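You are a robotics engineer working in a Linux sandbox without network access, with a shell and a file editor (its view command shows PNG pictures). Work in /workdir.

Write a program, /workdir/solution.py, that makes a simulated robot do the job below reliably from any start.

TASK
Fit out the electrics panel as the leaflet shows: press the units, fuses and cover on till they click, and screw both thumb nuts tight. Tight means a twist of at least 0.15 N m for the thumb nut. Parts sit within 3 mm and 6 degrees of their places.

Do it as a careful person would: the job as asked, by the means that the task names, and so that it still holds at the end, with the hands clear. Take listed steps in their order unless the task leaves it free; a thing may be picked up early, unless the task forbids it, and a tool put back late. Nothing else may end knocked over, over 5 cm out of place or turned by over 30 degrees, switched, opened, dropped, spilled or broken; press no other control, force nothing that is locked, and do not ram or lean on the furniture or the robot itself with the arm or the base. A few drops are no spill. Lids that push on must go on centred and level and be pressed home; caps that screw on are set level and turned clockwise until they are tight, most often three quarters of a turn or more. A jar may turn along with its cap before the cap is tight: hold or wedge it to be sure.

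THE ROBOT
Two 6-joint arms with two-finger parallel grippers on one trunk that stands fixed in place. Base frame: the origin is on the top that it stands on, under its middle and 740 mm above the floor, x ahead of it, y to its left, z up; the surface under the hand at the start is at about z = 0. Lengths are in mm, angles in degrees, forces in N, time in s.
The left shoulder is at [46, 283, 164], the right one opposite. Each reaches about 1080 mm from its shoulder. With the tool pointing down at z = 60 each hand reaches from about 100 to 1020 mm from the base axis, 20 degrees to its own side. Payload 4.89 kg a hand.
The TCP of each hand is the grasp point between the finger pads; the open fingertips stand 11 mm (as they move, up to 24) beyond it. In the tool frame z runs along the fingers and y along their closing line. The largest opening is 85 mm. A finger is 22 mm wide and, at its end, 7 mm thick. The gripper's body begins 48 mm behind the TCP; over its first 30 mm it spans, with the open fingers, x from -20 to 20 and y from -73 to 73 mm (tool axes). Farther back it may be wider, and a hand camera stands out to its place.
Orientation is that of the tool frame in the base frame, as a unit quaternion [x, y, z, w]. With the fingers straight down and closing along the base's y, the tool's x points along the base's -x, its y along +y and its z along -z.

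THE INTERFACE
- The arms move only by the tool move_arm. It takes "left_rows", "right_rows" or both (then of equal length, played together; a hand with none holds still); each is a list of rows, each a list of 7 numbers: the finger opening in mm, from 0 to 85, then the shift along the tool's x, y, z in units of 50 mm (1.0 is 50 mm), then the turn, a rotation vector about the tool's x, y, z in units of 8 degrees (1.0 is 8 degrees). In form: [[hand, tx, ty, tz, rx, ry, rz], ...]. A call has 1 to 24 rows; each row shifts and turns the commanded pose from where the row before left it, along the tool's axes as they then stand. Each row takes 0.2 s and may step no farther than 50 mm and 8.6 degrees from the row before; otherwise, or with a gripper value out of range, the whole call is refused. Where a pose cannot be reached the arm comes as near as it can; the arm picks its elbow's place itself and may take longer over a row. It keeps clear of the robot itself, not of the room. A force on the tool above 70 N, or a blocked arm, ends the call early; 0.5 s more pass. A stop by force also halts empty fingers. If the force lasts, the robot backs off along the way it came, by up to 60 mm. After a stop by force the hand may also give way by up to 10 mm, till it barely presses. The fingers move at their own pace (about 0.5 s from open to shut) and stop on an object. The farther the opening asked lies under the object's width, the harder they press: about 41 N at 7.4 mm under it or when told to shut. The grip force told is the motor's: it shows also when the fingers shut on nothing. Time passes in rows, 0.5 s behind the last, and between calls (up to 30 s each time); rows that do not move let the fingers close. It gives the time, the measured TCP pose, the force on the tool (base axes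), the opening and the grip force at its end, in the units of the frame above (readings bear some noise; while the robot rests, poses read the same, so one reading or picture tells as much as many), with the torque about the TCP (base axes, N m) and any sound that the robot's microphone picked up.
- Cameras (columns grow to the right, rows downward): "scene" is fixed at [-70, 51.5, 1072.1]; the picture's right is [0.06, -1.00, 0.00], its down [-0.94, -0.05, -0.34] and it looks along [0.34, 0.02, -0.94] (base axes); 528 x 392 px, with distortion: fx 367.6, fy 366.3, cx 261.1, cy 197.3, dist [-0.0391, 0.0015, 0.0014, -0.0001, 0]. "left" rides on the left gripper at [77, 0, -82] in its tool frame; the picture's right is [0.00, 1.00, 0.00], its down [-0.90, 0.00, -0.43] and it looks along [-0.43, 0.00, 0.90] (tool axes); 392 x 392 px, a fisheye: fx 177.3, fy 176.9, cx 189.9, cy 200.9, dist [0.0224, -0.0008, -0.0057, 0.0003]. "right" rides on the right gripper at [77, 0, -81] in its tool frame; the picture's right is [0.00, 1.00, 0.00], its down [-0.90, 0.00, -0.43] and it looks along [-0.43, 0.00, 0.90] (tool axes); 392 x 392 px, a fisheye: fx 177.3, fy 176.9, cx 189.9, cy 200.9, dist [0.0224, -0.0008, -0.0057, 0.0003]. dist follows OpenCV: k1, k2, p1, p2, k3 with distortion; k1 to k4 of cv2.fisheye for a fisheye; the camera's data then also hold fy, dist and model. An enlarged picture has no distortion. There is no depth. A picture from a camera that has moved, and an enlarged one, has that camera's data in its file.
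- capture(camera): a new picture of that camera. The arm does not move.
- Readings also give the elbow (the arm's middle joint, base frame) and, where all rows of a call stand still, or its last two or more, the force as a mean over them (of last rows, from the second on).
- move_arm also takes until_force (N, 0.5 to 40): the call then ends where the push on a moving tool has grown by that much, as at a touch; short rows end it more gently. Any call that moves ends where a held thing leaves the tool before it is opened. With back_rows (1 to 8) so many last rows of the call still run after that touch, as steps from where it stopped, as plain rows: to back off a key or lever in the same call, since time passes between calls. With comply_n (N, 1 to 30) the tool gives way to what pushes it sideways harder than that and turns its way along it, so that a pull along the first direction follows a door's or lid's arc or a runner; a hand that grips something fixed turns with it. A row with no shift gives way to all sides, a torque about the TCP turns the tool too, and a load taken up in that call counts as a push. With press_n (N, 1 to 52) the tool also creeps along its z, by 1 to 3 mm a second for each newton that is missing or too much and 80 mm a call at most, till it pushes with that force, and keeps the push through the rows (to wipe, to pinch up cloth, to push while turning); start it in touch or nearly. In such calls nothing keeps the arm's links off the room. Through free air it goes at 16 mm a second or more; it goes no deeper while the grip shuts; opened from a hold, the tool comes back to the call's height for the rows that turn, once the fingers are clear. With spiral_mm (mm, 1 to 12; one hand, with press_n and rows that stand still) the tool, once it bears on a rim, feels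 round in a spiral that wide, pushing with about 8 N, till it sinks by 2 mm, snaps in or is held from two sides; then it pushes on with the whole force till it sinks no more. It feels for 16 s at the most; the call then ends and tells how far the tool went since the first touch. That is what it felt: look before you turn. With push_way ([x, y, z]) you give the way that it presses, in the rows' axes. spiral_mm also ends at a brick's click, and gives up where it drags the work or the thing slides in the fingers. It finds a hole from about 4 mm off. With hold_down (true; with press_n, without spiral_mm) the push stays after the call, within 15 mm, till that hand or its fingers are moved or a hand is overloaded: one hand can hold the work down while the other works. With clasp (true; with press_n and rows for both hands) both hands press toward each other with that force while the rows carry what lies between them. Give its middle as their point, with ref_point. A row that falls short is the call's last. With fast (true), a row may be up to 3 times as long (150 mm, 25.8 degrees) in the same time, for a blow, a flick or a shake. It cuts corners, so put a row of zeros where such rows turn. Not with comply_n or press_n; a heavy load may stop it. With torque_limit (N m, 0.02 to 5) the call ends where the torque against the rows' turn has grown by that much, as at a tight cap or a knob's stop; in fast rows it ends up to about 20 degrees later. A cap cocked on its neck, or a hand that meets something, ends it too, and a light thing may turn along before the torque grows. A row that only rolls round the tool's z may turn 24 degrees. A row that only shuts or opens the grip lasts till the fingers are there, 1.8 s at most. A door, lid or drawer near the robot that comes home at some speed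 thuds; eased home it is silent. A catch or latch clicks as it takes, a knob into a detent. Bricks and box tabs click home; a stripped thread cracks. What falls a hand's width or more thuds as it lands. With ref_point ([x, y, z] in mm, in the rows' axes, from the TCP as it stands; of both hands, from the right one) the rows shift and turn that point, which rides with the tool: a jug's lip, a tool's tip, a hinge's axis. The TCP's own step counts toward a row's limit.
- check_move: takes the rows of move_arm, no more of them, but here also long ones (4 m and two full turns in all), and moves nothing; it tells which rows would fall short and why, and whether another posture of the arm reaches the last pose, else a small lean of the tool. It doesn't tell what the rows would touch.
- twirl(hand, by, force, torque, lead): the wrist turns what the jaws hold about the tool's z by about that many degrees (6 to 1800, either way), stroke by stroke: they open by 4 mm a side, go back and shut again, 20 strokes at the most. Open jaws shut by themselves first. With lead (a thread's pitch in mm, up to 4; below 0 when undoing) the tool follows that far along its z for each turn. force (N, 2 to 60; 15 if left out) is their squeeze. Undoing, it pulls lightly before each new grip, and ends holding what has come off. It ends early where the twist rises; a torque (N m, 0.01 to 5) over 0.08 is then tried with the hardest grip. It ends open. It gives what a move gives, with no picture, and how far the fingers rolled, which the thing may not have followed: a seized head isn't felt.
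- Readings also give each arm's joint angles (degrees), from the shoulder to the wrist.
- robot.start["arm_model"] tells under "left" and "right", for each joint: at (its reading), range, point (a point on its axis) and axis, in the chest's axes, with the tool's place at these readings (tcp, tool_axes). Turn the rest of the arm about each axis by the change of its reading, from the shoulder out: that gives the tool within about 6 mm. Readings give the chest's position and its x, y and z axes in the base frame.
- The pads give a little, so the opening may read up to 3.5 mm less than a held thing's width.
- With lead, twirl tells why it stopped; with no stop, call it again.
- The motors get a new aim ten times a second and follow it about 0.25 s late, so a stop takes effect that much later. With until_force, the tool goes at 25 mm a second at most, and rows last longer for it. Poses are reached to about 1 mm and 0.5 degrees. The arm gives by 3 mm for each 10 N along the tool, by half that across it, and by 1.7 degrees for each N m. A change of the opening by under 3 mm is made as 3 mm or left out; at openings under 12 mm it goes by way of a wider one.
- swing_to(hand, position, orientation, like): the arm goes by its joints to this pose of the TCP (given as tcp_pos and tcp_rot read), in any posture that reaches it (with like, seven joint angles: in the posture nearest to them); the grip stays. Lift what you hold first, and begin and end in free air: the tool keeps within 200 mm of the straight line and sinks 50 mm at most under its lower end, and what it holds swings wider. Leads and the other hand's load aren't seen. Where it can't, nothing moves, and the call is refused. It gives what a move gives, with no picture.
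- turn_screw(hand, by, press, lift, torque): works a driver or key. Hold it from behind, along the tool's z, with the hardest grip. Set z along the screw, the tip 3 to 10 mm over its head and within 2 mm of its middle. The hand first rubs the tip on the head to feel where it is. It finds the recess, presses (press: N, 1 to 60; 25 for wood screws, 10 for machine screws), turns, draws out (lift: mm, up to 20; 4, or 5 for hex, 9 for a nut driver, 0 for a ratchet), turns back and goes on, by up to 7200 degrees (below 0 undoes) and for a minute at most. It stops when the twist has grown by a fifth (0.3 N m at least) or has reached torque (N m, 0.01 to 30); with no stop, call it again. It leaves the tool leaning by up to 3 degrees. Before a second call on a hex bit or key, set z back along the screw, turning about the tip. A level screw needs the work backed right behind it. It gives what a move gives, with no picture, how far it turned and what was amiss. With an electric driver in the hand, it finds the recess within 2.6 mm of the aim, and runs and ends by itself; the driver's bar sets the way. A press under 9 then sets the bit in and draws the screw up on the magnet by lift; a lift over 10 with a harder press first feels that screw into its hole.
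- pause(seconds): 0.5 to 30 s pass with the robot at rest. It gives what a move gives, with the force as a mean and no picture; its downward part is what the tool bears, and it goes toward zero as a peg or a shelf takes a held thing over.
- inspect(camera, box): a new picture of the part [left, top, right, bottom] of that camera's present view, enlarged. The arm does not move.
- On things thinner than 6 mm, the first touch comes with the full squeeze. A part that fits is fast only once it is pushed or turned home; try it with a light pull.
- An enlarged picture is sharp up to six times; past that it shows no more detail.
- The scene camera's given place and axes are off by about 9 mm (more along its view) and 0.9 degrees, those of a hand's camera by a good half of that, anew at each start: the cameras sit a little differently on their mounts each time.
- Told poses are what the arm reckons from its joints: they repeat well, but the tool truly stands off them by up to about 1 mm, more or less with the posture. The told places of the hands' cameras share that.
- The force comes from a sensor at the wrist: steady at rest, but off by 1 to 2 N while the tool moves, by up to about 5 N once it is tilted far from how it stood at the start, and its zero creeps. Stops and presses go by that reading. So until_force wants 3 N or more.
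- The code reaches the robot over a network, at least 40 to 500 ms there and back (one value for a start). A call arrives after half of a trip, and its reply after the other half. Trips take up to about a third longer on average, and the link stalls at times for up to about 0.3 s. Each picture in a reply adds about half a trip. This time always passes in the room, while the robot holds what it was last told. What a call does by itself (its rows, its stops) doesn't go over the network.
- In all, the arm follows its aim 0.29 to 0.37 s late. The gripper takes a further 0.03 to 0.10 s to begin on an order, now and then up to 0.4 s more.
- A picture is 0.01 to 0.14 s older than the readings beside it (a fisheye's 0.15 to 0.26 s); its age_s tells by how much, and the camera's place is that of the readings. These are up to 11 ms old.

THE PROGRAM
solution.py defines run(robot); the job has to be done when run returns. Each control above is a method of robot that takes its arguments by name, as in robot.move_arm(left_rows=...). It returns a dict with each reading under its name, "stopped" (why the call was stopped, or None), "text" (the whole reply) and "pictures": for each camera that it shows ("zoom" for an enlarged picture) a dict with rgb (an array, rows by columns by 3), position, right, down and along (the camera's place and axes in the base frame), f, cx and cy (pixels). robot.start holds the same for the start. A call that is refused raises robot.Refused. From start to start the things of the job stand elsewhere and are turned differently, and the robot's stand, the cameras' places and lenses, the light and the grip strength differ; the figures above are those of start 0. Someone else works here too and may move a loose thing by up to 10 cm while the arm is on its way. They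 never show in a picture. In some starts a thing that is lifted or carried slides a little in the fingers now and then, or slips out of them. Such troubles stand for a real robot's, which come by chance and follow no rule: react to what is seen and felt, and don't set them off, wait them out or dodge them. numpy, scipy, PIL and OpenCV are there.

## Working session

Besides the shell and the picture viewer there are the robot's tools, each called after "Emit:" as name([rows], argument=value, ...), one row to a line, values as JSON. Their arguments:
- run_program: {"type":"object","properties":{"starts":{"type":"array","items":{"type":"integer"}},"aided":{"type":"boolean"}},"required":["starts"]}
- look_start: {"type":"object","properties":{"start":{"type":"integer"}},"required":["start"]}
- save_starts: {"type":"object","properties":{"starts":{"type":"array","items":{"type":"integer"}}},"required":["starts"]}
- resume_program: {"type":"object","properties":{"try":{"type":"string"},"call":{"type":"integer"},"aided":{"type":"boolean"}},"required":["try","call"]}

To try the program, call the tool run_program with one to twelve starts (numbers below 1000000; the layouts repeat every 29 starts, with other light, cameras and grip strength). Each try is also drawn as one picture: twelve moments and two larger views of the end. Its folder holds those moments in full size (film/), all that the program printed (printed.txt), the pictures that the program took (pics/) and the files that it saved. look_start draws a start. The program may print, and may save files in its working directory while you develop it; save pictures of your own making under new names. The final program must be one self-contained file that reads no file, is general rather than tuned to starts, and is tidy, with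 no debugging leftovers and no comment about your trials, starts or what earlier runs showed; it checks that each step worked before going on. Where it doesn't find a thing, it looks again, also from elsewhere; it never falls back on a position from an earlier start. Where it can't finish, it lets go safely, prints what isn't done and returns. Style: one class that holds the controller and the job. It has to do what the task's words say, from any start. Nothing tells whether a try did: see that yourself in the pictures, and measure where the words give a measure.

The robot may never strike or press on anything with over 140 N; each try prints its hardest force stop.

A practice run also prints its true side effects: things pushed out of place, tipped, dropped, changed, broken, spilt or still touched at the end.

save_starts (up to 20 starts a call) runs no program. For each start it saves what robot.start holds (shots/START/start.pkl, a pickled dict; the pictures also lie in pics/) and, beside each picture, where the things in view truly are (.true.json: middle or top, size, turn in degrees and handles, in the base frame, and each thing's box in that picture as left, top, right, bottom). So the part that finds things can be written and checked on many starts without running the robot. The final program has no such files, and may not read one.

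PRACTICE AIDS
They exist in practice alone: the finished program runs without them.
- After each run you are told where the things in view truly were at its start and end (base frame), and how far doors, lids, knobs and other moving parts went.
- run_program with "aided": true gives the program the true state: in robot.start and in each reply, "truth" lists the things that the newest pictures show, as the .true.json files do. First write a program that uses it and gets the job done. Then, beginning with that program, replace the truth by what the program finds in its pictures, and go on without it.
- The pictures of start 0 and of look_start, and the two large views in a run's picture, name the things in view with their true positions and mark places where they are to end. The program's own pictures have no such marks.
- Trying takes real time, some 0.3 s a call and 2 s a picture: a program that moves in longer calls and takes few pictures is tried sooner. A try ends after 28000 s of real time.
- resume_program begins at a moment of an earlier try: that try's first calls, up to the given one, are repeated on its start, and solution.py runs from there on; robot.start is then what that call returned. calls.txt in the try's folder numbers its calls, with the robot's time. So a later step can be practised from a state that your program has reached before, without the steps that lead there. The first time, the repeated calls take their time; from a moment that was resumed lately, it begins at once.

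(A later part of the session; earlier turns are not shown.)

```bash
cd /workdir/dev; cat src/o_hold.py src/p_fit.py src/q_job.py
```

```text
    # ------------------------------------------------------------------------
    # Taking parts
    # ------------------------------------------------------------------------

    def examine(self, part):
        """Looks at a part and its neighbours from close by and from several sides, to find just how they lie."""
        point = part.pose[:3, 3]
        doubts = misses_at(part, point)
        group = [other for other in self.neighbours(part, 25) if not other.examined] + [part]
        for hand in self.hands_for(point)[::-1 if doubts == 2 else 1]:
            rounds = [[self.look(hand, one.pose[:3, 3], 1.15 * one.radius + 16) for one in group]
                      for _ in self.tour(hand, point, part.radius, part)]
            if len(rounds) > 1:
                break
        part.examined = False
        for one, views in zip(group, zip(*rounds)):
            for spread in (6, 12):
                T, quality = self.search(one, views, one.pose[:3, 3], spread, fine=True)
                self.note_exam(one, views, T, quality)
                if quality > (0.45 if doubts and one is part else 0.6):
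                    one.pose, one.examined = self.tidied(one, T), True
                    break
        if not part.examined:
            part.misses.append(point)
            self.lose(part, point)
            raise RuntimeError("it was not made out from close by")
        return hand

    def tidied(self, part, T):
        """Settles what pictures do not tell: the bar is alike on both sides, and an upright flasher hides its plug."""
        if part.name == "clamp bar" and T[2, 2] < 0:
            return T @ pose(rotation=turn(Y * 180))
        if part.name == "flasher" and T[2, 2] > 0.9:
            return frame(T[:3, 3], T[:3, 2], part.pose[:3, 0])
        return T

    def neighbours(self, part, gap):
        """The other loose parts that may lie within the gap of this one, the nearest first."""
        def apart(other):
            return separation(part.shape.solids, part.pose[None], placed(other.shape.solids, other.pose))[0]

        loose = [other for other in self.parts if other is not part and other.pose is not None and not other.fitted]
        return sorted([other for other in loose if apart(other) < gap], key=apart)

    def lose(self, part, point):
        """Forgets where the part is, but for the point that it was last at."""
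        if part.hand:
            self.held[part.hand] = None
        part.pose, part.hand, part.last_at = None, None, np.array([*point[:2], 15.0])

    def hands_for(self, point):
        """Both hands, first the one that is better placed to work at the point."""
        reaches = {hand: np.linalg.norm(point[:2] - ARM_BASE[:2] * [1, SIDE[hand]]) for hand in HANDS}
        return sorted(HANDS, key=lambda hand: reaches[hand] + 1000 * (reaches[hand] < 270))

    def arm_worth(self, hand, poses, solids, other=None):
        """How well the arm takes the tool to all these poses: less near joint ends and near things."""
        joints = [solve_arm(hand, T) for T in poses]
        if any(q is None for q in joints) or np.ptp(joints, axis=0).max() > 70:
            return -np.inf
        room = self.room(hand, joints, NO_BALLS, solids, other).min()
        spare = np.minimum(joints - JOINT_RANGE[:, 0], JOINT_RANGE[:, 1] - joints).min()
        return -np.inf if room < 8 or spare < 3 else min(room, 30) / 30 + min(spare, 25) / 50 - 1.5

    def finger_room(self, part, hold, tools):
        """The gaps between the fingers, as they let go at these poses on the panel, and all that is fitted before the part."""
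        earlier = itertools.takewhile(lambda other: other is not part, self.parts)
        solids = PANEL.solids + BOARD[:2] + [s for other in earlier for s in placed(other.shape.solids, other.seat)]
        return separation(fingers(hold.width + RELEASE, hold.width), tools, solids)

    def limit_bites(self, part):
        """Works out how deep the fingers may take the part from above and still have room at its place."""
        bites = np.arange(2, 34, 0.5)
        for hold in part.holds:
            grasps = np.array([frame(Z * (part.shape.size[2] / 2 - bite + tip_reach(hold.width)), -Z, np.cross(hold.axis, -Z))
                               for bite in bites])
            free = np.max([self.finger_room(part, hold, part.seat @ turned @ grasps) for turned in part.turns[:3]], 0) > 0.3
            hold.deepest = bites[np.argmin(np.r_[free, False]) - 1] - 1.5 if free[0] else 0

    def seatings(self, part, hand, hold, grasp, slack=0.0):
        """Yields the part's poses on the panel at which the hand can seat it when held like this, with their worths."""
        if can_fit_by(part, hold, grasp[None], slack)[0]:
            seats = part.seat @ np.array(part.turns)
            solids = self.obstacles(but=part, near=(apply(self.panel[hand], part.seat[:3, 3]), 400))
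            for seat, gap in zip(seats, self.finger_room(part, hold, seats @ grasp)):
                T = self.panel[hand] @ seat @ grasp
                worth = self.arm_worth(hand, [T, moved(T, 60 * Z)], solids) if gap > 0.2 - slack / 2 else -np.inf
                if worth > -np.inf:
                    yield worth + min(gap, 3) / 4, seat

    def best_seating(self, part):
        """How the held part is best set on the panel; None if it cannot be."""
        options = self.seatings(part, part.hand, part.hold, inverse(part.in_hand), slack=3.0)
        return max(options, key=lambda option: option[0], default=(0, None))[1]

    def floors(self, solids):
        """The mat and the board, and the other solids."""
        flat = [s.colour in ("mat", "wood") and np.ptp(s.corners[..., 0]) > 200 for s in solids]
        return list(itertools.compress(solids, flat)), list(itertools.compress(solids, np.logical_not(flat)))

    def plan_pick(self, part, hands):
        """Yields ways to pick the part up, the best first."""
        centre, down = part.pose[:3, 3], -part.pose[2, :3]
        around = self.obstacles(but=part, near=(centre, 220))
        floors, others = self.floors(around)
        options = []
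        for hold in holds_of(part, unit(np.cross(Z, down) + 1e-6 * X), 6):
            if abs(hold.axis @ down) > (0.7 if hold.breadth else 0.45):
                continue
            steepest = unit(down - hold.axis * (hold.axis @ down))
            square = max([Z, -Z, np.cross(Z, hold.axis), np.cross(hold.axis, Z)], key=lambda way: way @ down)
            leans = [turn(hold.axis * angle) @ steepest for angle in (0, 12, -12, 25, -25)]
            for way in [square] + [way for way in leans if angle_between(way, square) > 7]:
                if angle_between(way, down) > 50:
                    continue
                g = grasps_of(part, hold, way, centred=angle_between(way, -Z) < 1 and not hold.breadth)
                worth = g.worth - angle_between(way, down) / 60 - min(angle_between(way, square), 30) / 40
                worth -= self.random.uniform(0, 0.4 * part.snags)
                tools, rooms = part.pose @ g.tools, np.array([7.0, 4.5, 3.0])
                rooms = rooms[hold.width + 2 * rooms <= 85]
                above = separation(gripper(hold.width), tools, floors)
                keep = np.flatnonzero(above > 0.4)
                keep = keep[np.argsort(-worth[keep] - can_fit_by(part, hold, g.tools[keep]))[:70]]
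                if not len(keep):
                    continue
                gaps_ = np.array([np.minimum(separation(fingers(hold.width + 2 * room, hold.width), tools[keep], others) + 0.5,
                                             separation(gripper(hold.width + 2 * room), g.tools[keep], part.shape.solids))
                                  for room in rooms])
                worth = worth[keep] + np.where(gaps_.max(0) > 1.5, 0.6 * np.log(gaps_.max(0).clip(1, 6) / 6), -np.inf)
                onward = np.maximum(onward_worth(part, hold, g.tools[keep]), -3) - 1
                at_once = np.where(can_fit_by(part, hold, g.tools[keep]), worth, -np.inf)
                for direct, total in ((True, at_once), (False, worth + onward)):
                    for i in np.argsort(-total)[:4]:
                        if total[i] > -np.inf:
                            options += [Record(worth=total[i] - 0.3 * rank, hand=hand, hold=hold, grasp=g.tools[keep[i]] @ flip,
                                               opening=hold.width + 2 * rooms[gaps_[:, i].argmax()], above=above[keep[i]], direct=direct)
                                        for rank, hand in enumerate(hands) for flip in (np.eye(4), HALF_TURN)]
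        solids, bases, checked = self.obstacles(but=part), STAND[-4:], []
        for option in sorted(options, key=lambda option: -option.worth):
            while checked and max(c.worth for c in checked) > option.worth:
                checked.sort(key=lambda c: c.worth)
                yield checked.pop()
            T = part.pose @ option.grasp
            line = np.array([backed(T, distance) for distance in (0, 25, 50, 90, 130)])
            option.worth += self.arm_worth(option.hand, [*line[::2], moved(T, 60 * Z)], solids)
            if option.worth > -np.inf:
                whole = gripper(option.opening)
                spare = min(separation(whole[-3:], line, around).min() - 6, separation(whole, line, bases).min() - 18,
                            separation(whole, line[1:], others).min() - 2)
                if spare > 0 and (not option.direct or any(self.seatings(part, option.hand, option.hold, option.grasp))):
                    option.worth -= max(8 - spare, 0) / 16
                    checked.append(option)
        yield from sorted(checked, key=lambda c: -c.worth)

    def in_reach(self, hand, T):
        """Asks the robot whether its own guard lets the tool go straight on to T."""
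        step = inverse(self.aim[hand]) @ T
        row = np.r_[self.jaws[hand], step[:3, 3] / 50, turn_of(step) / 8].tolist()
        return "fall short" not in self.robot.check_move(**{hand + "_rows": [row]})["text"]

    def pick(self, part, may_clear=True):
        """Picks the part up, or else a neighbour that is in its way."""
        seen_by = self.examine(part)
        for plan in itertools.islice(self.plan_pick(part, [seen_by, OTHER[seen_by]]), 6):
            hand, T = plan.hand, part.pose @ plan.grasp
            rise = 22 + tip_reach(plan.hold.width) - apply(inverse(plan.grasp), part.shape.hull)[:, 2].min()
            self.make_room(hand, T[:3, 3])
            line = [backed(T, distance) for distance in np.linspace(rise, max(rise, 130), 4)]
            rooms = self.room(hand, [solve_arm(hand, T) for T in line], hand_balls(plan.opening), self.obstacles(but=part))
            outside = line[np.argmax(rooms.clip(None, 12))]
            try:
                self.go(hand, outside, plan.opening)
            except RuntimeError:
                self.trouble()
                continue
            if self.in_reach(hand, T):
                break
        else:
            neighbours = self.neighbours(part, 45)
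            if may_clear and neighbours:
                return self.pick(neighbours[part.snags % len(neighbours)], may_clear=False)
            raise RuntimeError("no way was found to grasp it")
        self.say("plan", hand, plan.direct, round(plan.worth, 2), plan.hold.width, plan.grasp[:3, 3], T[:3, 2])
        self.slide(hand, line[0], step=25, exact=1.9)
        view = self.look(hand, part.pose[:3, 3], 1.1 * part.radius + 10)
        view.screens += [s for s in self.obstacles(but=part, near=(T[:3, 3], 150)) if COLOURS.index(s.colour) not in GROUND]
        found, borne = self.refit(part.shape, part.pose, view, 1.4, (2, 2, 0.1, 0.2, 0.2, 1))
        self.note('pre', part, view, found, borne)
        if borne < 0.35 or np.linalg.norm(difference(found, part.pose)[:3]) > 4:
            self.slide(hand, outside, step=25)
            raise RuntimeError("it is no longer where it was")
        part.pose, T = found, found @ plan.grasp
        self.slide(hand, backed(T, rise - 18), exact=1.9)
        self.close_on(hand, part, plan.hold, T, plan.opening, 3.0 if plan.above < 2.5 else 0.0)
        part.picks, part.passes, part.snags = part.picks + 1, 0, 0
        self.slide(hand, moved(self.aim[hand], 12 * Z), step=6)
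        self.slide(hand, moved(outside, 12 * Z), step=20)
        self.measure_held(part)

    def close_on(self, hand, part, hold, T, opening, beyond):
        """Feels its way on to T, or a little beyond till it touches, and shuts the fingers on the part."""
        start, advance = self.aim[hand], tip_reach(hold.width) - tip_reach(opening)
        touched = self.feel(hand, backed(T, 3), step=5)
        if not touched:
            touched = self.feel(hand, backed(T, -beyond - (beyond > 0) * advance), step=1)
        self.tell(hand, T, "close_on")
        if touched:
            self.slide(hand, backed(self.tool(hand), advance + 0.5))
        if (T[:3, 3] - self.tool(hand)[:3, 3]) @ T[:3, 2] > 3.5:
            self.slide(hand, start)
            raise RuntimeError("the fingers met something on the way")
        if not -4 < self.grip(hand, hold.width - 12) - hold.width < 1.5:
            self.grip(hand, opening)
            self.slide(hand, start)
            raise RuntimeError("the fingers did not shut on it")
        in_hand = inverse(self.tool(hand)) @ part.pose
        if part.hand:
            self.held[part.hand] = None
        part.hand, part.hold, part.in_hand, self.held[hand] = hand, hold, self.between_pads(hold, in_hand), part

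    def between_pads(self, hold, in_hand):
        """A part's pose in the tool frame once the pads have centred it and turned its faces to them."""
        R = in_hand[:3, :3]
        axis = R @ hold.axis if hold.breadth else unit(Y - R[:, 2] * R[1, 2])
        swing = unit(np.cross(axis, Y * np.sign(axis[1]))) * angle_between(axis, Y * np.sign(axis[1]))
        return pose(in_hand[:3, 3] * [1, 0, 1], turn(swing) @ R)

    def is_held(self, part):
        return self.opening(part.hand) > max(self.jaws[part.hand] + 1.5, part.hold.width - 10)

    def measure_held(self, part):
        """Finds from the hand's own camera how the part sits between the pads."""
        hand = part.hand
        if not self.is_held(part):
            raise RuntimeError("it has slipped out of the fingers")
        self.rest(hand)
        view = self.look(hand, (self.tool(hand) @ part.in_hand)[:3, 3], min(1.1 * part.radius + 8, 75))
        T, borne = self.refit(part.shape, view.tool @ part.in_hand, view, 1.2, (1, 0.5, 1, 0.5, 2, 0.5))
        self.note("held", part, view, T, borne)
        if borne > 0.35:
            part.in_hand = inverse(view.tool) @ T
        return view

    def plan_handover(self, part, least):
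        """The other hand's grasp, and the part's pose at which both arms reach it well."""
        giver, taker, held_by = part.hand, OTHER[part.hand], inverse(part.in_hand)
        options = []
        for g in top_grasps(part, part.hold.axis):
            worth = g.worth + handover_worth(room_beside(part.hold, held_by[None], g)[0])
            for i in np.argsort(-worth)[:3]:
                for grasp in (g.tools[i], g.tools[i] @ HALF_TURN):
                    if worth[i] > least and any(self.seatings(part, taker, g.hold, grasp)):
                        options.append((worth[i], g.hold, grasp))
        for hold in holds_of(part, part.hold.axis, 2) if not options else ():
            for way in (Z, np.cross(Z, hold.axis), np.cross(hold.axis, Z)):
                g = grasps_of(part, hold, way)
                worth = g.worth + handover_worth(room_beside(part.hold, held_by[None], g)[0]) + onward_worth(part, hold, g.tools)
                options += [(worth.max(), hold, g.tools[worth.argmax()] @ flip) for flip in (np.eye(4), HALF_TURN)]
        solids, best = self.obstacles(), (-np.inf,)
        for worth, hold, grasp in sorted(options, key=lambda option: -option[0])[:6]:
            if worth <= max(best[0], least - 1.5) or separation(gripper(hold.width + 12), (part.in_hand @ grasp)[None], gripper(part.hold.width)[-4:])[0] < 10:
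                continue
            ways = {giver: held_by[:3, 2], taker: grasp[:3, 2]}
            across = unit(ways["right"] - ways["left"])
            for _ in range(120):
                down = ways["right"] + ways["left"] + self.random.normal(0, 0.35, 3)
                R = turn(self.random.normal(0, 14, 3)) @ frame((0, 0, 0), Y, -Z)[:3, :3] @ frame((0, 0, 0), across, down)[:3, :3].T
                P = pose(self.random.uniform((190, -130, 130), (380, 130, 290)), R)
                A, B = P @ held_by, P @ grasp
                total = worth + self.arm_worth(giver, [A, backed(A, 50)], solids) - P[2, 3] / 400
                if total > best[0]:
                    total += self.arm_worth(taker, [B, backed(B, 60)], solids, solve_arm(giver, A))
                    if total > best[0] and min(separation(gripper(60), np.array([A, B]), solids)) > 25:
                        best = (total, hold, grasp, P)
        return best[1:]

    def hand_over(self, part, hold, grasp, P):
        giver, taker = part.hand, OTHER[part.hand]
        part.passes += 1
        if self.joints(taker)[0] < 100:
            self.park(taker)
        self.go(giver, P @ inverse(part.in_hand), exact=1.9)
        self.measure_held(part)
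        part.pose, width = self.tool(giver) @ part.in_hand, part.hold.width
        opening, T = min(hold.width + 12, 85), part.pose @ grasp
        rise = 22 + tip_reach(hold.width) - apply(inverse(grasp), part.shape.hull)[:, 2].min()
        self.go(taker, backed(T, rise), opening, exact=1.9)
        view = self.look(taker, part.pose[:3, 3], 1.1 * part.radius + 14)
        view.screens += placed(gripper(self.opening(giver)), self.tool(giver))
        found, borne = self.refit(part.shape, part.pose, view, 1.5, (1, 1, 1, 0.3, 0.3, 0.3))
        self.note("taker", part, view, found, borne)
        if borne > 0.35:
            part.pose = found
        T = part.pose @ grasp
        self.slide(taker, backed(T, rise - 16), exact=1.9)
        self.close_on(taker, part, hold, T, opening, 2.5 if part.name.endswith("fuse") else 0.0)
        self.grip(giver, width + 14)
        self.slide(giver, backed(self.aim[giver], 50), step=20)
        self.measure_held(part)

    # ------------------------------------------------------------------------
    # Fitting parts
    # ------------------------------------------------------------------------

    def bring(self, part, seat):
        """Brings the held part just over its place. Returns the pose at which it will sit."""
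        hand, panel = part.hand, self.panel[part.hand]
        self.make_room(hand, (panel @ seat)[:3, 3])
        T = panel @ seat @ inverse(part.in_hand)
        over = part.depth + 6
        self.go(hand, moved(T, Z * (over + (110 if part.name == "battery" else 30))))
        self.slide(hand, moved(T, Z * over), step=15, exact=1.9)
        self.measure_held(part)
        return self.measure_panel(part, seat) @ seat

    def measure_panel(self, part, seat):
        """Finds the panel afresh from the picture of the place under the held part."""
        hand, panel = part.hand, self.panel[part.hand]
        view = self.look(hand, apply(panel, seat[:3, 3] + Z * (part.depth - part.shape.size[2] / 2)), 60)
        view.screens += placed(part.shape.solids, view.tool @ part.in_hand)
        view.screens += [s for other in self.parts if other.fitted for s in placed(other.shape.solids, other.pose)]
        T, borne = fit_edges(PANEL, panel, [view], (2.5, 2, 1.5, 1, 0.8, 0.6), 0.05, (1, 1, 0.7, 0.2, 0.2, 0.3))
        self.note_panel(view, seat, T, borne)
        return T if borne > 0.35 else panel

    def align(self, part, goal):
        """Shifts the hand till the underside of the held part is just where it is at the goal."""
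        hand, foot = part.hand, -Z * part.shape.size[2] / 2
        for attempt in range(6):
            miss = apply(goal, foot) - apply(self.tool(hand) @ part.in_hand, foot)
            self.say("miss", miss)
            if np.linalg.norm(miss * [1, 1, 0.3]) < 0.3 + 0.07 * attempt:
                return
            self.follow(hand, [moved(self.aim[hand], miss * (0.8 if attempt else 1))])

    def press(self, hand, force, spiral=None):
        """Presses straight down, feeling round for a hole if a spiral is given."""
        options = {"spiral_mm": spiral} if spiral else {}
        self.follow(hand, [self.aim[hand]] * (2 if spiral else 12), press_n=force, push_way=(-self.aim[hand][2, :3]).tolist(), **options)

    def insert(self, part, seat):
        """Puts the held part in its place and makes it fast."""
        hand = part.hand
        seat = self.bring(part, seat)
        T, over = seat @ inverse(part.in_hand), Z * (part.depth + 2.5)
        self.slide(hand, moved(T, over))
        self.align(part, moved(seat, over))
        start, self.clicked = self.aim[hand], False

        def sunk():
            return part.depth - (self.tool(hand)[2, 3] - T[2, 3])

        self.feel(hand, moved(start, -over - 2 * Z), 4, 1)
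        self.tell(hand, T, "felt")
        if part.clicks or sunk() < part.depth - 2:
            self.press(hand, 30 if part.clicks else 10, spiral=3 + 2 * (part.snags > 0))
            self.tell(hand, T, "pressed")
        if part.clicks and not self.clicked and sunk() > 3:
            self.press(hand, 45)
            self.tell(hand, T, "pressed hard")
        entered = self.clicked if part.clicks else sunk() > (4 if part.name == "thumb nut" else part.depth - 6)
        if not entered:
            self.slide(hand, self.tool(hand))
            stuck = self.feel(hand, moved(self.aim[hand], 5 * Z), 8, 1)
            self.tell(hand, T, "pulled")
            if not stuck or not part.clicks:
                self.slide(hand, moved(self.aim[hand], over + 10 * Z), step=5)
                raise RuntimeError("it did not go in")
        tight = part.name != "thumb nut" or self.tighten(hand, T)
        self.let_go(part)
        if part.clicks and not self.clicked:
            self.press_home(hand, part, seat)
        if not (self.clicked and part.clicks or tight and self.sits(hand, part, seat)):
            raise RuntimeError("it does not sit right")
        part.pose, part.fitted = seat, True

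    def tighten(self, hand, T):
        """Screws the held nut down. Tells whether it got tight."""
        for _ in range(6):
            stopped = self.call("twirl", hand=hand, by=1800, torque=0.25, lead=1.0)["stopped"]
            self.tell(hand, T, "twirl")
            self.take_aim(hand)
            if stopped and "twist" in stopped:
                return True
        return False

    def press_home(self, hand, part, seat):
        """Presses with the shut fingertips on a part that stands in its place."""
        self.grip(hand, 0)
        T = pose(seat[:3, 3] + Z * (part.shape.size[2] / 2 + tip_reach(0)), self.aim[hand][:3, :3])
        self.slide(hand, moved(T, Z * (part.depth + 4)), exact=1.9)
        self.feel(hand, moved(T, -2 * Z), 4, 1)
        self.press(hand, 45)
        self.tell(hand, T, "pressed home")
        self.slide(hand, moved(self.aim[hand], 45 * Z), step=15)
        self.grip(hand, 60)

    def sits(self, hand, part, seat):
        """Whether the picture from the hand above it shows the part at its seat."""
        self.rest(hand)
        view = self.look(hand, seat[:3, 3], min(1.1 * part.radius + 10, 90))
        view.screens += [s for other in self.parts if other.fitted for s in placed(other.shape.solids, other.pose)]
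        T, borne = self.refit(part.shape, seat, view, 1.4, (1, 1, 2, 0.5, 0.5, 1))
        part.pose = seat
        self.note("sits", part, view, T, borne)
        return borne > 0.3 and np.linalg.norm(difference(T, seat)[:3]) < 2.6

    def let_go(self, part):
        hand = part.hand
        part.pose, part.examined = self.tool(hand) @ part.in_hand, False
        rise = 14 + tip_reach(0) - apply(part.in_hand, part.shape.hull)[:, 2].min()
        self.grip(hand, part.hold.width + RELEASE + 0.5)
        part.hand = self.held[hand] = None
        self.slide(hand, backed(self.tool(hand), rise), step=15)

    def put_down(self, part):
        """Lays the held part on a free spot, where it can be taken afresh."""
        hand, grasp, solids = part.hand, inverse(part.in_hand), self.obstacles()
        faces = [Z, -Z, *(way for hold in holds_of(part, part.hold.axis, 2) for way in (hold.axis, -hold.axis))]
        under = max(faces, key=lambda way: way @ grasp[:3, 2])
        level = frame((0, 0, 0), under, np.roll(under, 1) + 0.1)
        floors, others = self.floors(solids)
        best = (-np.inf, None)
        for _ in range(400):
            place = apply(self.panel[hand], self.random.uniform((-230, -330, 0), (130, 330, 0)))
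            ring = heights(place + np.c_[outline(8) * (part.radius + 22), np.zeros(8)], floors)
            worth = min(gaps(place + Z * (ring[0] + 5), others) - part.radius, 70) / 30 - np.ptp(ring)
            worth += min(np.linalg.norm(place[:2] - ARM_BASE[:2] * [[1, 1], [1, -1]], axis=1).min(), 330) / 100
            if worth > best[0]:
                P = pointing_down(place, self.random.uniform(0, 360)) @ inverse(level)
                P = moved(P, Z * (ring[0] - apply(P, part.shape.hull)[:, 2].min()))
                worth += self.arm_worth(hand, [P @ grasp, moved(P @ grasp, 60 * Z)], solids)
                if worth > best[0] and separation(gripper(part.hold.width + 10), (P @ grasp)[None], others)[0] > 8:
                    best = (worth, P @ grasp)
        if best[1] is None:
            raise RuntimeError("there is no room to put it down")
        T = best[1]
        self.make_room(hand, T[:3, 3])
        self.go(hand, moved(T, 45 * Z))
        self.slide(hand, moved(T, 18 * Z), step=15)
        self.feel(hand, moved(T, -4 * Z), 4, 1.5)
        self.let_go(part)

    # ------------------------------------------------------------------------
    # The job
    # ------------------------------------------------------------------------

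    def advance(self, part):
        """Takes the part one step on from wherever it is."""
        held = self.held["left"] or self.held["right"]
        if held and (held is not part or part.snags > 1):
            self.put_down(held)
        elif part.pose is None:
            self.find_again(part)
        elif not held:
            self.pick(part)
        elif (seat := self.best_seating(part)) is not None:
            self.insert(part, seat)
        elif part.passes < 3 and (plan := self.plan_handover(part, -1.3 - 0.4 * part.picks)):
            self.hand_over(part, *plan)
        else:
            self.put_down(part)

    def fit(self, part):
        """Goes on with a part till it is fitted or the tries are used up."""
        self.say("-----", part.name)
        for _ in range(30):
            try:
                self.advance(part)
            except (RuntimeError, ValueError, np.linalg.LinAlgError) as trouble:
                print(f"{part.name}: {trouble}")
                self.trouble()
                part.snags += 1
                for held in filter(None, list(self.held.values())):
                    if not self.is_held(held):
                        self.lose(held, self.tool(held.hand)[:3, 3])
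            self.save()
            if part.fitted:
                break
        return part.fitted

    def attempt(self, step, *arguments):
        """Tries a step up to three times. Tells whether it worked."""
        for _ in range(3):
            try:
                step(*arguments)
                return True
            except (RuntimeError, ValueError, np.linalg.LinAlgError) as trouble:
                print(f"{step.__name__}: {trouble}")
                self.trouble()
        return False

    def do_job(self):
        for part in self.parts:
            self.limit_bites(part)
        if self.attempt(self.explore):
            self.save()
            all(self.fit(part) for part in self.parts)
        for held in filter(None, list(self.held.values())):
            self.attempt(self.put_down, held)
        for hand in sorted(HANDS, key=lambda hand: self.joints(hand)[0]):
            self.attempt(self.park, hand)
        left = [part.name for part in self.parts if not part.fitted]
        print("Not fitted: " + ", ".join(left) if left else "The panel is fitted out.")


def run(robot):
    PanelFitter(robot).do_job()
```

```bash
cd /workdir/dev; cat src/n_look.py; cat dev0.py lg.sh t_plan.py; cat ../solution.py
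```

```text
    def vantages(self, hand, point, radius, count, part):
        """Tool poses from which the hand's camera sees a ball round the point from different sides."""
        options = []
        for yaw, bearing, slant, farther in itertools.product(range(0, 360, 30), (0, -50, 50, -95, 95), (28, 12), (0, 80)):
            way = turn(Z * (yaw + bearing)) @ turn(Y * -slant) @ Z
            T = self.camera_at(hand, point + (225 + radius / 2 + farther) * way, yaw)
            q = solve_arm(hand, T)
            if q is not None:
                aside = angle_between(-way, (T @ self.mount[hand])[:3, 2]) + radius / 3
                options.append((T, q, way, slant / 4 - farther / 10 - 2 * max(aside - 45, 0)))
        if not options:
            return []
        poses, joints, ways, merits = (np.array(column) for column in zip(*options))
        merits += self.random.normal(0, 8 * misses_at(part, point), len(merits))
        merits[self.room(hand, joints, hand_balls(85), self.obstacles(), self.joints(OTHER[hand])) < 24] = -np.inf
        ring = point + np.c_[outline(6) * radius * 0.6, np.full(6, 5)]
        tall = [s for s in self.obstacles(but=part) if s.corners[..., 2].max() > 60]
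        chosen, last, spread = [], self.joints(hand), np.full(len(poses), 42.0)
        while len(chosen) < count:
            worth = merits + spread - np.abs((joints - last) * JOINT_SWING).max(1) / (30 if chosen else 60)
            best = worth.argmax()
            if worth[best] < -60:
                break
            eye = (poses[best] @ self.mount[hand])[:3, 3]
            merits[best] = -np.inf
            if np.mean(hidden(ring, eye, tall) | shaded(ring, eye, *self.arms_in_view(hand, joints[best]))) < 0.3:
                chosen.append(poses[best])
                last, spread = joints[best], np.minimum(spread, angle_between(ways, ways[best]))
        return chosen

    def tour(self, hand, point, radius, part):
        """Takes the hand to up to three vantages of a ball round the point, and yields at each."""
        self.make_room(hand, point)
        for T in self.vantages(hand, point, radius, 3, part):
            try:
                self.go(hand, T, 85, exact=1.9)
            except RuntimeError:
                self.trouble()
                continue
            yield

    def survey(self):
        """Pictures of the whole table from above. Each further survey takes them from somewhat other places."""
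        views, shift = [], self.random.uniform(-30, 30, 3) * self.surveyed
        self.surveyed = True
        for hand, place in STATIONS:
            under = np.array([*place, 0.0])
            self.make_room(hand, under)
            self.go(hand, self.camera_at(hand, under + 400 * Z + shift, 0), 85, exact=1.9)
            views += [self.look(hand, under + [30, aside, 0], 175) for aside in (-135, 135)]
        return views

    def panel_views(self, hand, panel):
        """Pairs of pictures of the panel, with the hand turned differently for each."""
        self.make_room(hand, panel[:3, 3])
        pairs = []
        for yaw, ahead, aside in ((-75, -25, 120), (-15, -70, -50), (25, -70, 40), (95, -5, -120)):
            place = apply(panel, (ahead, -aside * SIDE[hand], 300))
            self.go(hand, self.camera_at(hand, place, -yaw * SIDE[hand]), 85, exact=1.9)
            pairs.append([self.look(hand, apply(panel, spot), 95) for spot in PANEL_SPOTS])
        return pairs

    def sights(self, views, point, radius, blur, solids=(), size=96):
        """The sights of the point in those views that show it."""
        views = [view for view in views if in_picture(view, project(view, point), -radius * view.f / 900)]
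        sights = [sight(view, self.cast[view.hand], point, radius, blur, solids, size) for view in views]
        return [s for s in sights if s.shown > 0.15]

    def find_fixture(self, model, views, middle, spread, solids):
        """Where a big thing that stands level is, within the spread (x, y, yaw) of the middle."""
        point = middle + model.hull.mean(0)
        sights = self.sights(views, point, max(spread) + max(model.size) / 2 + 30, 5, solids, 144)
        poses = np.array([pose(middle + [x, y, 0], turn(Z * yaw))
                          for x, y, yaw in self.random.uniform(-1, 1, (500, 3)) * spread])
        scale = coverage(model.skin, poses, sights)[1].mean() * np.mean([s.shown for s in sights] or 0) + 1000

        def merit(some):
            astray = (np.abs(np.c_[some[:, :2, 3] - middle[:2], turn_of(some)[:, 2]]) - spread).clip(0).sum(1)
            return coverage(model.skin, some, sights)[0] / scale + 2 * likeness(model.sketch, some, sights) - astray / 10

        poses, merits = climb(merit, poses, (16, 16, 0, 0, 0, 3), (24, 16, 10, 8, 6, 4, 4, 3, 3), self.random)
        return poses[0], merits[0]

    def calibrate(self, hand, panel, pairs):
        """Finds from the pairs of views how the hand's camera truly sits, and the panel as this arm reckons it."""
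        seen = []
        for views in pairs:
            sights = [s for view, spot in zip(views, PANEL_SPOTS)
                      for s in self.sights([view], apply(panel, spot), 105, 1.5, size=144)]
            poses = jittered(panel[None].repeat(300, 0), (8, 8, 8, 0.2, 0.2, 1.5), self.random)
            poses, _ = climb(lambda some: coverage(PANEL.skin, some, sights)[0], poses, (2.5, 2.5, 4, 0.3, 0.3, 0.8),
                             (12, 8, 6, 4, 4, 3, 3, 3), self.random)
            T, borne = fit_edges(PANEL, poses[0], views, (2.5, 2, 1.5, 1, 1, 0.8), play=0.05, slack=(30,) * 6)
            if borne > 0.4:
                seen.append((views[0].tool, inverse(views[0].camera) @ T))
        if len(seen) < 3:
            raise RuntimeError(f"the {hand} camera did not make out the panel")

        def unpack(x):
            return nudged(self.told_mount[hand], x[:6]), pose((x[6], x[7], 0), turn(Z * x[8]))

        def misses(x):
            mount, T = unpack(x)
            return np.concatenate([difference(tool @ mount @ there, T) / ([0.6] * 3 + [0.12] * 3) for tool, there in seen]
                                  + [x[:6] / ([8] * 3 + [0.7] * 3)] + [(apply(mount @ there, tips) - tips).ravel() / 0.15 for there in pads])

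        pads, tips = [], np.array([[0, 30, 10], [0, -30, 10]])
        x = least_squares(misses, np.r_[np.zeros(6), panel[:2, 3], turn_of(panel)[2]]).x
        self.mount[hand] = unpack(x)[0]
        for opening in (66, 50):
            self.grip(hand, opening)
            self.rest(hand)
            view = self.look(hand, self.tool(hand)[:3, 3], 48)
            view.screens = []
            T, borne = self.refit(pad_shape(self.opening(hand)), view.tool, view, 1.2, (2, 2, 2, 0.3, 0.3, 0.3))
            self.say("pads", hand, round(borne, 2), difference(inverse(view.tool) @ T, np.eye(4)))
            if borne > 0.5:
                pads.append(inverse(view.camera) @ T)
        self.mount[hand], self.panel[hand] = unpack(least_squares(misses, x).x)

    def refit(self, model, T, view, reach, slack):
        """Fits a shape that is nearly at T to one view. The slack is along the axes of the tool that took it."""
        shifts = np.vstack([np.zeros(2), outline(6) * 1.4 * reach]) @ view.camera[:3, :2].T
        fits = [fit_edges(model, T, [view], reach * np.array([1.4, 1, 0.8, 0.6, 0.5]), 0.05, slack, view.tool[:3, :3], moved(T, shift))
                for shift in shifts]
        return max(fits, key=lambda fit: fit[1] - 0.004 * np.sum((difference(fit[0], T)[:3] / max(slack[:3])) ** 2))

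    def settled(self, model, poses, ground):
        """The poses raised or lowered till the shape rests on the ground."""
        points = model.hull[::len(model.hull) // 60 + 1] @ poses[:, :3, :3].transpose(0, 2, 1) + poses[:, None, :3, 3]
        result = poses.copy()
        result[:, 2, 3] -= (points[..., 2] - heights(points, ground)).min(1)
        return result

    def guesses(self, model, point, spread, count):
        """Ways in which a part may lie near the point: mostly on one of its faces, else leaning."""
        faces = np.array([turn(v) for v in ((0, 0, 0), (0, 0, 0), (180, 0, 0), (90, 0, 0), (-90, 0, 0), (0, 90, 0), (0, -90, 0))])
        leans = self.random.normal(0, 25, (count, 3)) * (self.random.random((count, 1)) < 0.6)
        poses = np.tile(pose(point), (count, 1, 1))
        poses[:, :3, :3] = (turn(Z * self.random.uniform(0, 360, (count, 1))) @ turn(leans)
                            @ faces[self.random.integers(len(faces), size=count)])
        poses[:, :2, 3] += self.random.normal(0, spread / 2, (count, 2))
        return poses

    def search(self, part, views, point, spread, fine):
        """The pose near the point that best explains the views, and how well it does (0 to 1)."""
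        model, radius = part.shape, part.radius
        solids = self.obstacles(but=part, near=(point, 250))
        ground = [s for s in solids if gaps(point, [s]) < radius + spread + 10 and s.corners[..., 2].max() < point[2] + radius]
        screens = [s for s in solids if COLOURS.index(s.colour) not in GROUND]
        sights = self.sights(views, point, 1.25 * radius + spread + 5, radius / 14, screens)
        if not sights:
            return None, 0.0
        scale = len(sights) * np.prod(model.size) ** (2 / 3)

        homes = [] if part.home is None else [self.panel[views[0].hand] @ part.home]
        homes = [T for T in homes if np.linalg.norm(T[:3, 3] - point) < radius]

        def merit(poses):
            hovering = np.abs(poses[:, 2, 3] - self.settled(model, poses, ground)[:, 2, 3])
            for T in homes:
                hovering = np.minimum(hovering, np.linalg.norm(poses[:, :3, 3] - T[:3, 3], axis=1))
            return coverage(model.skin, poses, sights)[0] / scale + 1.5 * likeness(model.sketch, poses, sights) - 0.2 * np.log1p((hovering / (4 + radius / 8)) ** 2)

        poses = np.array([*self.settled(model, self.guesses(model, point, spread, 700), ground), *homes * 3])
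        step = radius / 10 + spread / 5
        poses, merits = climb(merit, poses, (step, step, step, 14, 14, 14), (70, 50, 40, 30, 24, 20, 16, 16), self.random)
        if not fine:
            sunk = np.mean(gaps(apply(poses[0], model.skin.points), screens) < 0)
            colour = np.divide(*coverage(model.skin, poses[:1], sights))[0]
            return poses[0], 0.6 * colour + likeness(model.sketch, poses[:1], sights)[0] - sunk
        views = [Record(**{**vars(view), "screens": view.screens + screens}) for view in views]
        reaches = np.array([3, 2.2, 1.6, 1.2, 1, 0.8]) * np.clip(radius / 25, 0.6, 1.4)
        poses, borne = map(np.array, zip(*[fit_edges(model, T, views, reaches) for T in distinct(part, poses)[:5] + homes]))
        best = np.argmax(borne + 0.3 * merit(poses))
        colour = np.divide(*coverage(model.skin, poses, sights))[best]
        return poses[best], min(borne[best] + 0.5 * colour, 2.4 * borne[best], 0.8 + 2 * colour)

    def in_work_area(self, points):
        """Which points lie on the mat and within the robot's reach, not behind the basket or the leaflet."""
        x, y, _ = apply(inverse(self.panel["right"]), points).T
        return (points[:, 0] > 20) & (y > -540) & (y < 560) & (x < np.where(np.abs(y) < 140, 185, 330))

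    def blobs(self, part, views):
        """Places where the views show a patch of about the part's size and colour, the clearest first."""
        skin, solids, size = part.shape.skin, self.obstacles(but=part), np.sort(part.shape.size)
        areas = np.bincount(skin.colours, np.linalg.norm(skin.facing, axis=1))
        floors = [s for s in solids if s.corners[..., 2].max() < 60]
        found = []
        for view, colour in itertools.product(views, np.flatnonzero(areas > 0.2 * areas.sum())):
            eye, shown = view.camera[:3, 3], evidence(view, self.cast[view.hand])[colour].clip(0)
            for s in solids[len(ROOM):] + view.screens:
                corners = s.corners.reshape(-1, 3)
                alike = s.colour == COLOURS[colour] or corners[:, 2].max() > 80 or {s.colour, COLOURS[colour]} == {"dark", "light"}
                if alike and apply(inverse(view.camera), corners)[:, 2].min() > 20:
                    cv2.fillConvexPoly(shown, cv2.convexHull(project(view, corners).astype(np.int32)), 0)
            sigma = np.sqrt(size[1] * size[2]) / 3 * view.f / eye[2]
            response = cv2.GaussianBlur(shown, (0, 0), sigma) - cv2.GaussianBlur(shown, (0, 0), 2 * sigma)
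            peaks = np.argwhere((response > 0.04) & (response == cv2.dilate(response, np.ones((9, 9)))))
            rays = np.c_[(peaks[:, ::-1] - view.centre) / view.f, np.ones(len(peaks))] @ view.camera[:3, :3].T
            points = eye + rays * (10 - eye[2]) / rays[:, 2:]
            points = eye + rays * (heights(points, floors)[:, None] + (size[0] + size[1]) / 4 - eye[2]) / rays[:, 2:]
            fine = self.in_work_area(points) & ~shaded(points, eye, *view.arms) & (gaps(points, solids) > -3)
            fine &= ~hidden(points, eye, self.fixtures["basket"] + self.fixtures["leaflet"], 3.0)
            found += zip(response[tuple(peaks[fine].T)], points[fine])
        places = []
        for _, point in sorted(found, key=lambda blob: -blob[0]):
            if all(np.linalg.norm(point - other) > 0.7 * part.radius + 4 for other in places):
                places.append(point)
        return places

    def spot_parts(self, views):
        """Finds roughly how the missing parts lie, the large ones first so that nothing small is seen in them."""
        for part in sorted(self.parts, key=lambda part: -np.sort(part.shape.size)[1:].prod()):
            if part.pose is None:
                best = 0.3
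                for point in self.blobs(part, views)[:5]:
                    T, quality = self.search(part, views, point, 3 + part.radius / 4, fine=False)
                    quality -= 0.2 * misses_at(part, point)
                    if quality > best:
                        best, part.pose, part.examined = quality, T, False
                self.note_spot(part, best)

    def place_fixtures(self, views, panel):
        """Enters the panel with its board, and the leaflet and the basket that stand by it."""
        solids = placed(PANEL.solids + BOARD, panel)
        leaflet, _ = self.find_fixture(LEAFLET_FOOT, views, apply(panel, (166, 10, 0)), (16, 70, 4), solids)
        basket, _ = self.find_fixture(BASKET, views, apply(panel, (0, 530, 0)), (120, 60, 6), solids)
        self.fixtures.update(unseen=[], panel=solids, leaflet=placed(LEAFLET, leaflet), basket=placed(BASKET.solids, basket))

    def explore(self):
        """Finds the panel and what stands round it, calibrates both cameras on it, and finds the parts."""
        views = self.survey()
        self.cast = {hand: colour_cast([view for view in views if view.hand == hand]) for hand in HANDS}
        panel, quality = self.find_fixture(PLATE, views, np.array([340.0, -20, 0]), (110, 220, 20), STAND)
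        self.say("plate", panel[:2, 3], round(quality, 2))
        if quality < 0.8:
            raise RuntimeError("the panel was not found")
        self.place_fixtures(views, panel)
        for hand in ("right", "left"):
            self.calibrate(hand, panel, self.panel_views(hand, panel))
        for view in views:
            view.camera = view.tool @ self.mount[view.hand]
        self.place_fixtures(views, between(self.panel["left"], self.panel["right"], 0.5))
        self.keep(views)
        self.spot_parts(views)

    def find_again(self, part):
        """Looks for a part round where it was last, and if that fails for all loose parts all over the table."""
        point, part.last_at = part.last_at, None
        if point is not None:
            hand = self.hands_for(point)[0]
            self.spot_parts([self.look(hand, point, 150) for _ in self.tour(hand, point, 150, part)])
        if part.pose is None:
            views = self.survey()
            for other in self.parts:
                if not other.fitted:
                    other.pose = None
            self.spot_parts(views)
        if part.pose is None:
            raise RuntimeError("it is nowhere to be seen")
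import sys,re,traceback
sys.path.insert(0,'/workdir/dev')
from devutil import *
G=load(); G.pop("run"); globals().update(G)
np.set_printoptions(suppress=True,precision=1,linewidth=200)
class Dev(PanelFitter):
    quiet=False; shots=0
    def say(s,*a): print(f"[{s.robot.calls} {s.reading['clock']:.0f}s]",*a,flush=True,file=open('log.txt','a'))
    def true(s,part,T):
        L=s.robot.truth; L=L['things'] if isinstance(L,dict) else L or []
        L=[t for t in L if kind(t)==part.name]
        if not L: return ''
        t=min(L,key=lambda t:np.linalg.norm(T[:3,3]-t['centre']))
        return f"err {T[:3,3]-t['centre']} tilt {angle_between(T[:3,2],Z):.1f}/{t['tilt']}"
    def snap(s,tag,items,view):
        s.shots+=1; cv2.imwrite(f'v{s.shots:03d}_{tag}.jpg',draw(G,items,view)[:,:,::-1])
    def note(s,tag,part,view,T,borne):
        was=view.tool@part.in_hand if part.hand==view.hand else part.pose; d=difference(T,was); R=view.tool[:3,:3]
        s.say(tag,part.name,view.hand,f'b{borne:.2f}',d[:3]@R,d[3:]@R,s.true(part,T),f'v{s.shots+1}'); s.snap(tag,[(part.shape,T)],view)
    def note_panel(s,view,seat,T,borne):
        d=difference(T@seat,s.panel[view.hand]@seat); s.say('panel',f'b{borne:.2f}',d[:3],d[3:],f'v{s.shots+1}'); s.snap('panel',[(PANEL,T)],view)
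    def tell(s,hand,T,tag=''):
        r=s.reading; s.say(tag,'off',difference(s.tool(hand),T),'F',s.force(hand),'M',r[hand+'_ft_torque'],'op',s.opening(hand),[l.split('; the commanded')[0].split('hand): ')[-1] for l in r['text'].split('\n') if not re.match(r'(left|right|chest)[_ ]|clock|.*stops so far',l)])
    def state(s):
        return dict(mount=s.mount,told_mount=s.told_mount,lens=s.lens,cast=s.cast,panel=s.panel,fixtures=s.fixtures,aim=s.aim,jaws=s.jaws,reading={k:v for k,v in s.reading.items() if k not in('pictures','truth')},
            parts=[{k:v for k,v in vars(p).items() if k not in('shape','holds')} for p in s.parts])
    def save(s,tag=''):
        pickle.dump(s.state(),open(f'state{s.robot.calls}.pk','wb')); s.say('saved',tag)
    def trouble(s):
        e=sys.exc_info()[1]; s.say('TROUBLE',repr(e)[:200],'|',' '.join(f.name for f in traceback.extract_tb(e.__traceback__)[1:]),s.reading.get('heard') or '')
        if not isinstance(e,RuntimeError): s.say(traceback.format_exc()[-600:])
        s.troubles=getattr(s,'troubles',0)+1
        if s.troubles>s.patience: raise SystemExit('too many troubles')
    patience=8
    def call(s,control,**a):
        r=PanelFitter.call(s,control,**a)
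        if r['stopped'] and 'as was asked' not in r['stopped'] and control!='twirl' or r.get('heard') and 'snap' not in r['heard']: s.say('STOP',r['stopped'],r.get('heard'),[f.name for f in traceback.extract_stack()[-6:-2]])
        return r
    def in_reach(s,hand,T):
        step = inverse(s.aim[hand]) @ T
        t=s.robot.check_move(**{hand + "_rows": [np.r_[s.jaws[hand], step[:3, 3] / 50, turn_of(step) / 8].tolist()]})["text"]
        if "fall short" in t: s.say('GUARD',t[:260].replace('\n',' '),T[:3,3],T[:3,2],T[:3,0])
        return "fall short" not in t
    def note_spot(s,part,q):
        if part.pose is None: s.say('spot',part.name,'NONE'); return
        L=[t for t in s.robot.ever.values() if kind(t)==part.name]; e=min([np.linalg.norm(part.pose[:3,3]-t['centre']) for t in L],default=-1)
        if e>8 or q<0.45 or part.misses or part.picks: s.say('spot',part.name,round(q,2),part.pose[:3,3],f'err {e:.0f}')
    def note_exam(s,part,views,T,q):
        if T is None: s.say('exam',part.name,'NONE'); return
        s.say('exam',part.name,views[0].hand,f'q{q:.2f}',T[:3,3].round(),s.true(part,T),f'v{s.shots+1}'); s.shots+=1
        cv2.imwrite(f'v{s.shots:03d}_exam.jpg',np.hstack([draw(G,[(part.shape,T)],v) for v in views])[:,:,::-1])
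    def keep(s,views):
        if s.robot.ever and start_number()<58:
            pickle.dump(dict(survey=[Record(**{**vars(v),'tones':{}}) for v in views],truth=list(s.robot.ever.values()),told=s.told_mount,mount=s.mount,panel=s.panel),open(f'/workdir/data2/{start_number()}.pkl','wb'))
def make(robot,state=None,calls=0):
    r=Spy(robot); r.calls=calls
    if state is None: return Dev(r)
    S=pickle.load(open(state,'rb')); j=Dev.__new__(Dev); j.robot=r; j.reading=robot.start; j.random=np.random.default_rng(0); j.parts=new_parts(); j.held={h:None for h in HANDS}; j.surveyed=True; j.clicked=False
    for p,d in zip(j.parts,S.pop('parts')):
        vars(p).update({k:v for k,v in d.items() if k in('pose','hand','in_hand','fitted','hold','examined','last_at','misses','picks','passes','snags')})
        if p.hand: j.held[p.hand]=p
    vars(j).update(S)
    for p in j.parts: j.limit_bites(p)
    if robot.start: j.reading=robot.start
    return j
def off(run,call):
    return make(Record(start=None,Refused=Exception),glob.glob(f'/workdir/runs/{run}*/state{call}.pk')[0],call)

def go_on(j,which=range(13)):
    all(j.fit(j.parts[i]) for i in which if not j.parts[i].fitted)
class Replay:
    """serves the recorded pictures of a run, by call number"""
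    Refused=Exception
    def __init__(s,run):
        s.dir=glob.glob(f'/workdir/runs/{run}')[0]; s.n=int(s.dir.split('start')[-1]); s.start=pickle.load(open(f'/workdir/shots/{s.n}/start.pkl','rb'))
    def view(s,j,k,hand,opening=85):
        p=json.load(open(f'{s.dir}/pics/{k:03d}_zoom.json')); p=p.get('camera',p) if 'f' not in p else p
        tool=camera_pose(p)@inverse(j.told_mount[hand])
        return Record(rgb=cv2.imread(f'{s.dir}/pics/{k:03d}_zoom.png')[:,:,::-1].copy(),f=p['f'],centre=np.array([p['cx'],p['cy']]),hand=hand,tool=tool,camera=tool@j.mount[hand],tones={},screens=placed(gripper(opening)[:-1],tool),arms=(np.zeros((1,3)),np.zeros(1)))
    def calls(s): return sorted(int(f[-12:-9]) for f in glob.glob(s.dir+'/pics/*_zoom.png'))
cat /workdir/runs/$1*/log.txt | grep -v "${2:-miss\|saved}" | grep -v '^ *[~^]*$\|^  File\|^    \|Traceback' | sed 's/the force on the tool changed by as much as was asked/TOUCH/; s/the \(left\|right\) tool went since the first touch/went/; s/it sank and bears again, or is held from two sides/SANK/; s/  */ /g; s/\[ /[/g' | cut -c1-${3:-190}
from dev0 import *
j=off(sys.argv[1],int(sys.argv[2])); j.say=print
for i in map(int,sys.argv[3:]):
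    p=j.parts[i]; print(p.name,p.pose[:3,3],p.pose[:3,2],{h:j.joints(h) for h in HANDS}); t0=time.time()
    for plan in itertools.islice(j.plan_pick(p,j.hands_for(p.pose[:3,3])),8):
        T=p.pose@plan.grasp; rise = 22 + tip_reach(plan.hold.width) - apply(inverse(plan.grasp), p.shape.hull)[:, 2].min(); q=solve_arm(plan.hand,backed(T,rise))
        base=[s for s in STAND[-4:]]
        print(plan.hand,plan.direct,round(plan.worth,2),plan.hold.width,plan.opening,'z',(T[:3,2]*10),'x',T[:3,0]*10,'base',separation(gripper(plan.opening),T[None],base).round(),'room',j.room(plan.hand,[q],hand_balls(85),j.obstacles(),j.joints(OTHER[plan.hand])).round(),j.route(plan.hand,q) is not None,round(time.time()-t0))
import sys; sys.path.insert(0,'/workdir/dev')
from dev0 import *
def run(robot):
    try: make(robot).do_job()
    except SystemExit as e: print(e)
```

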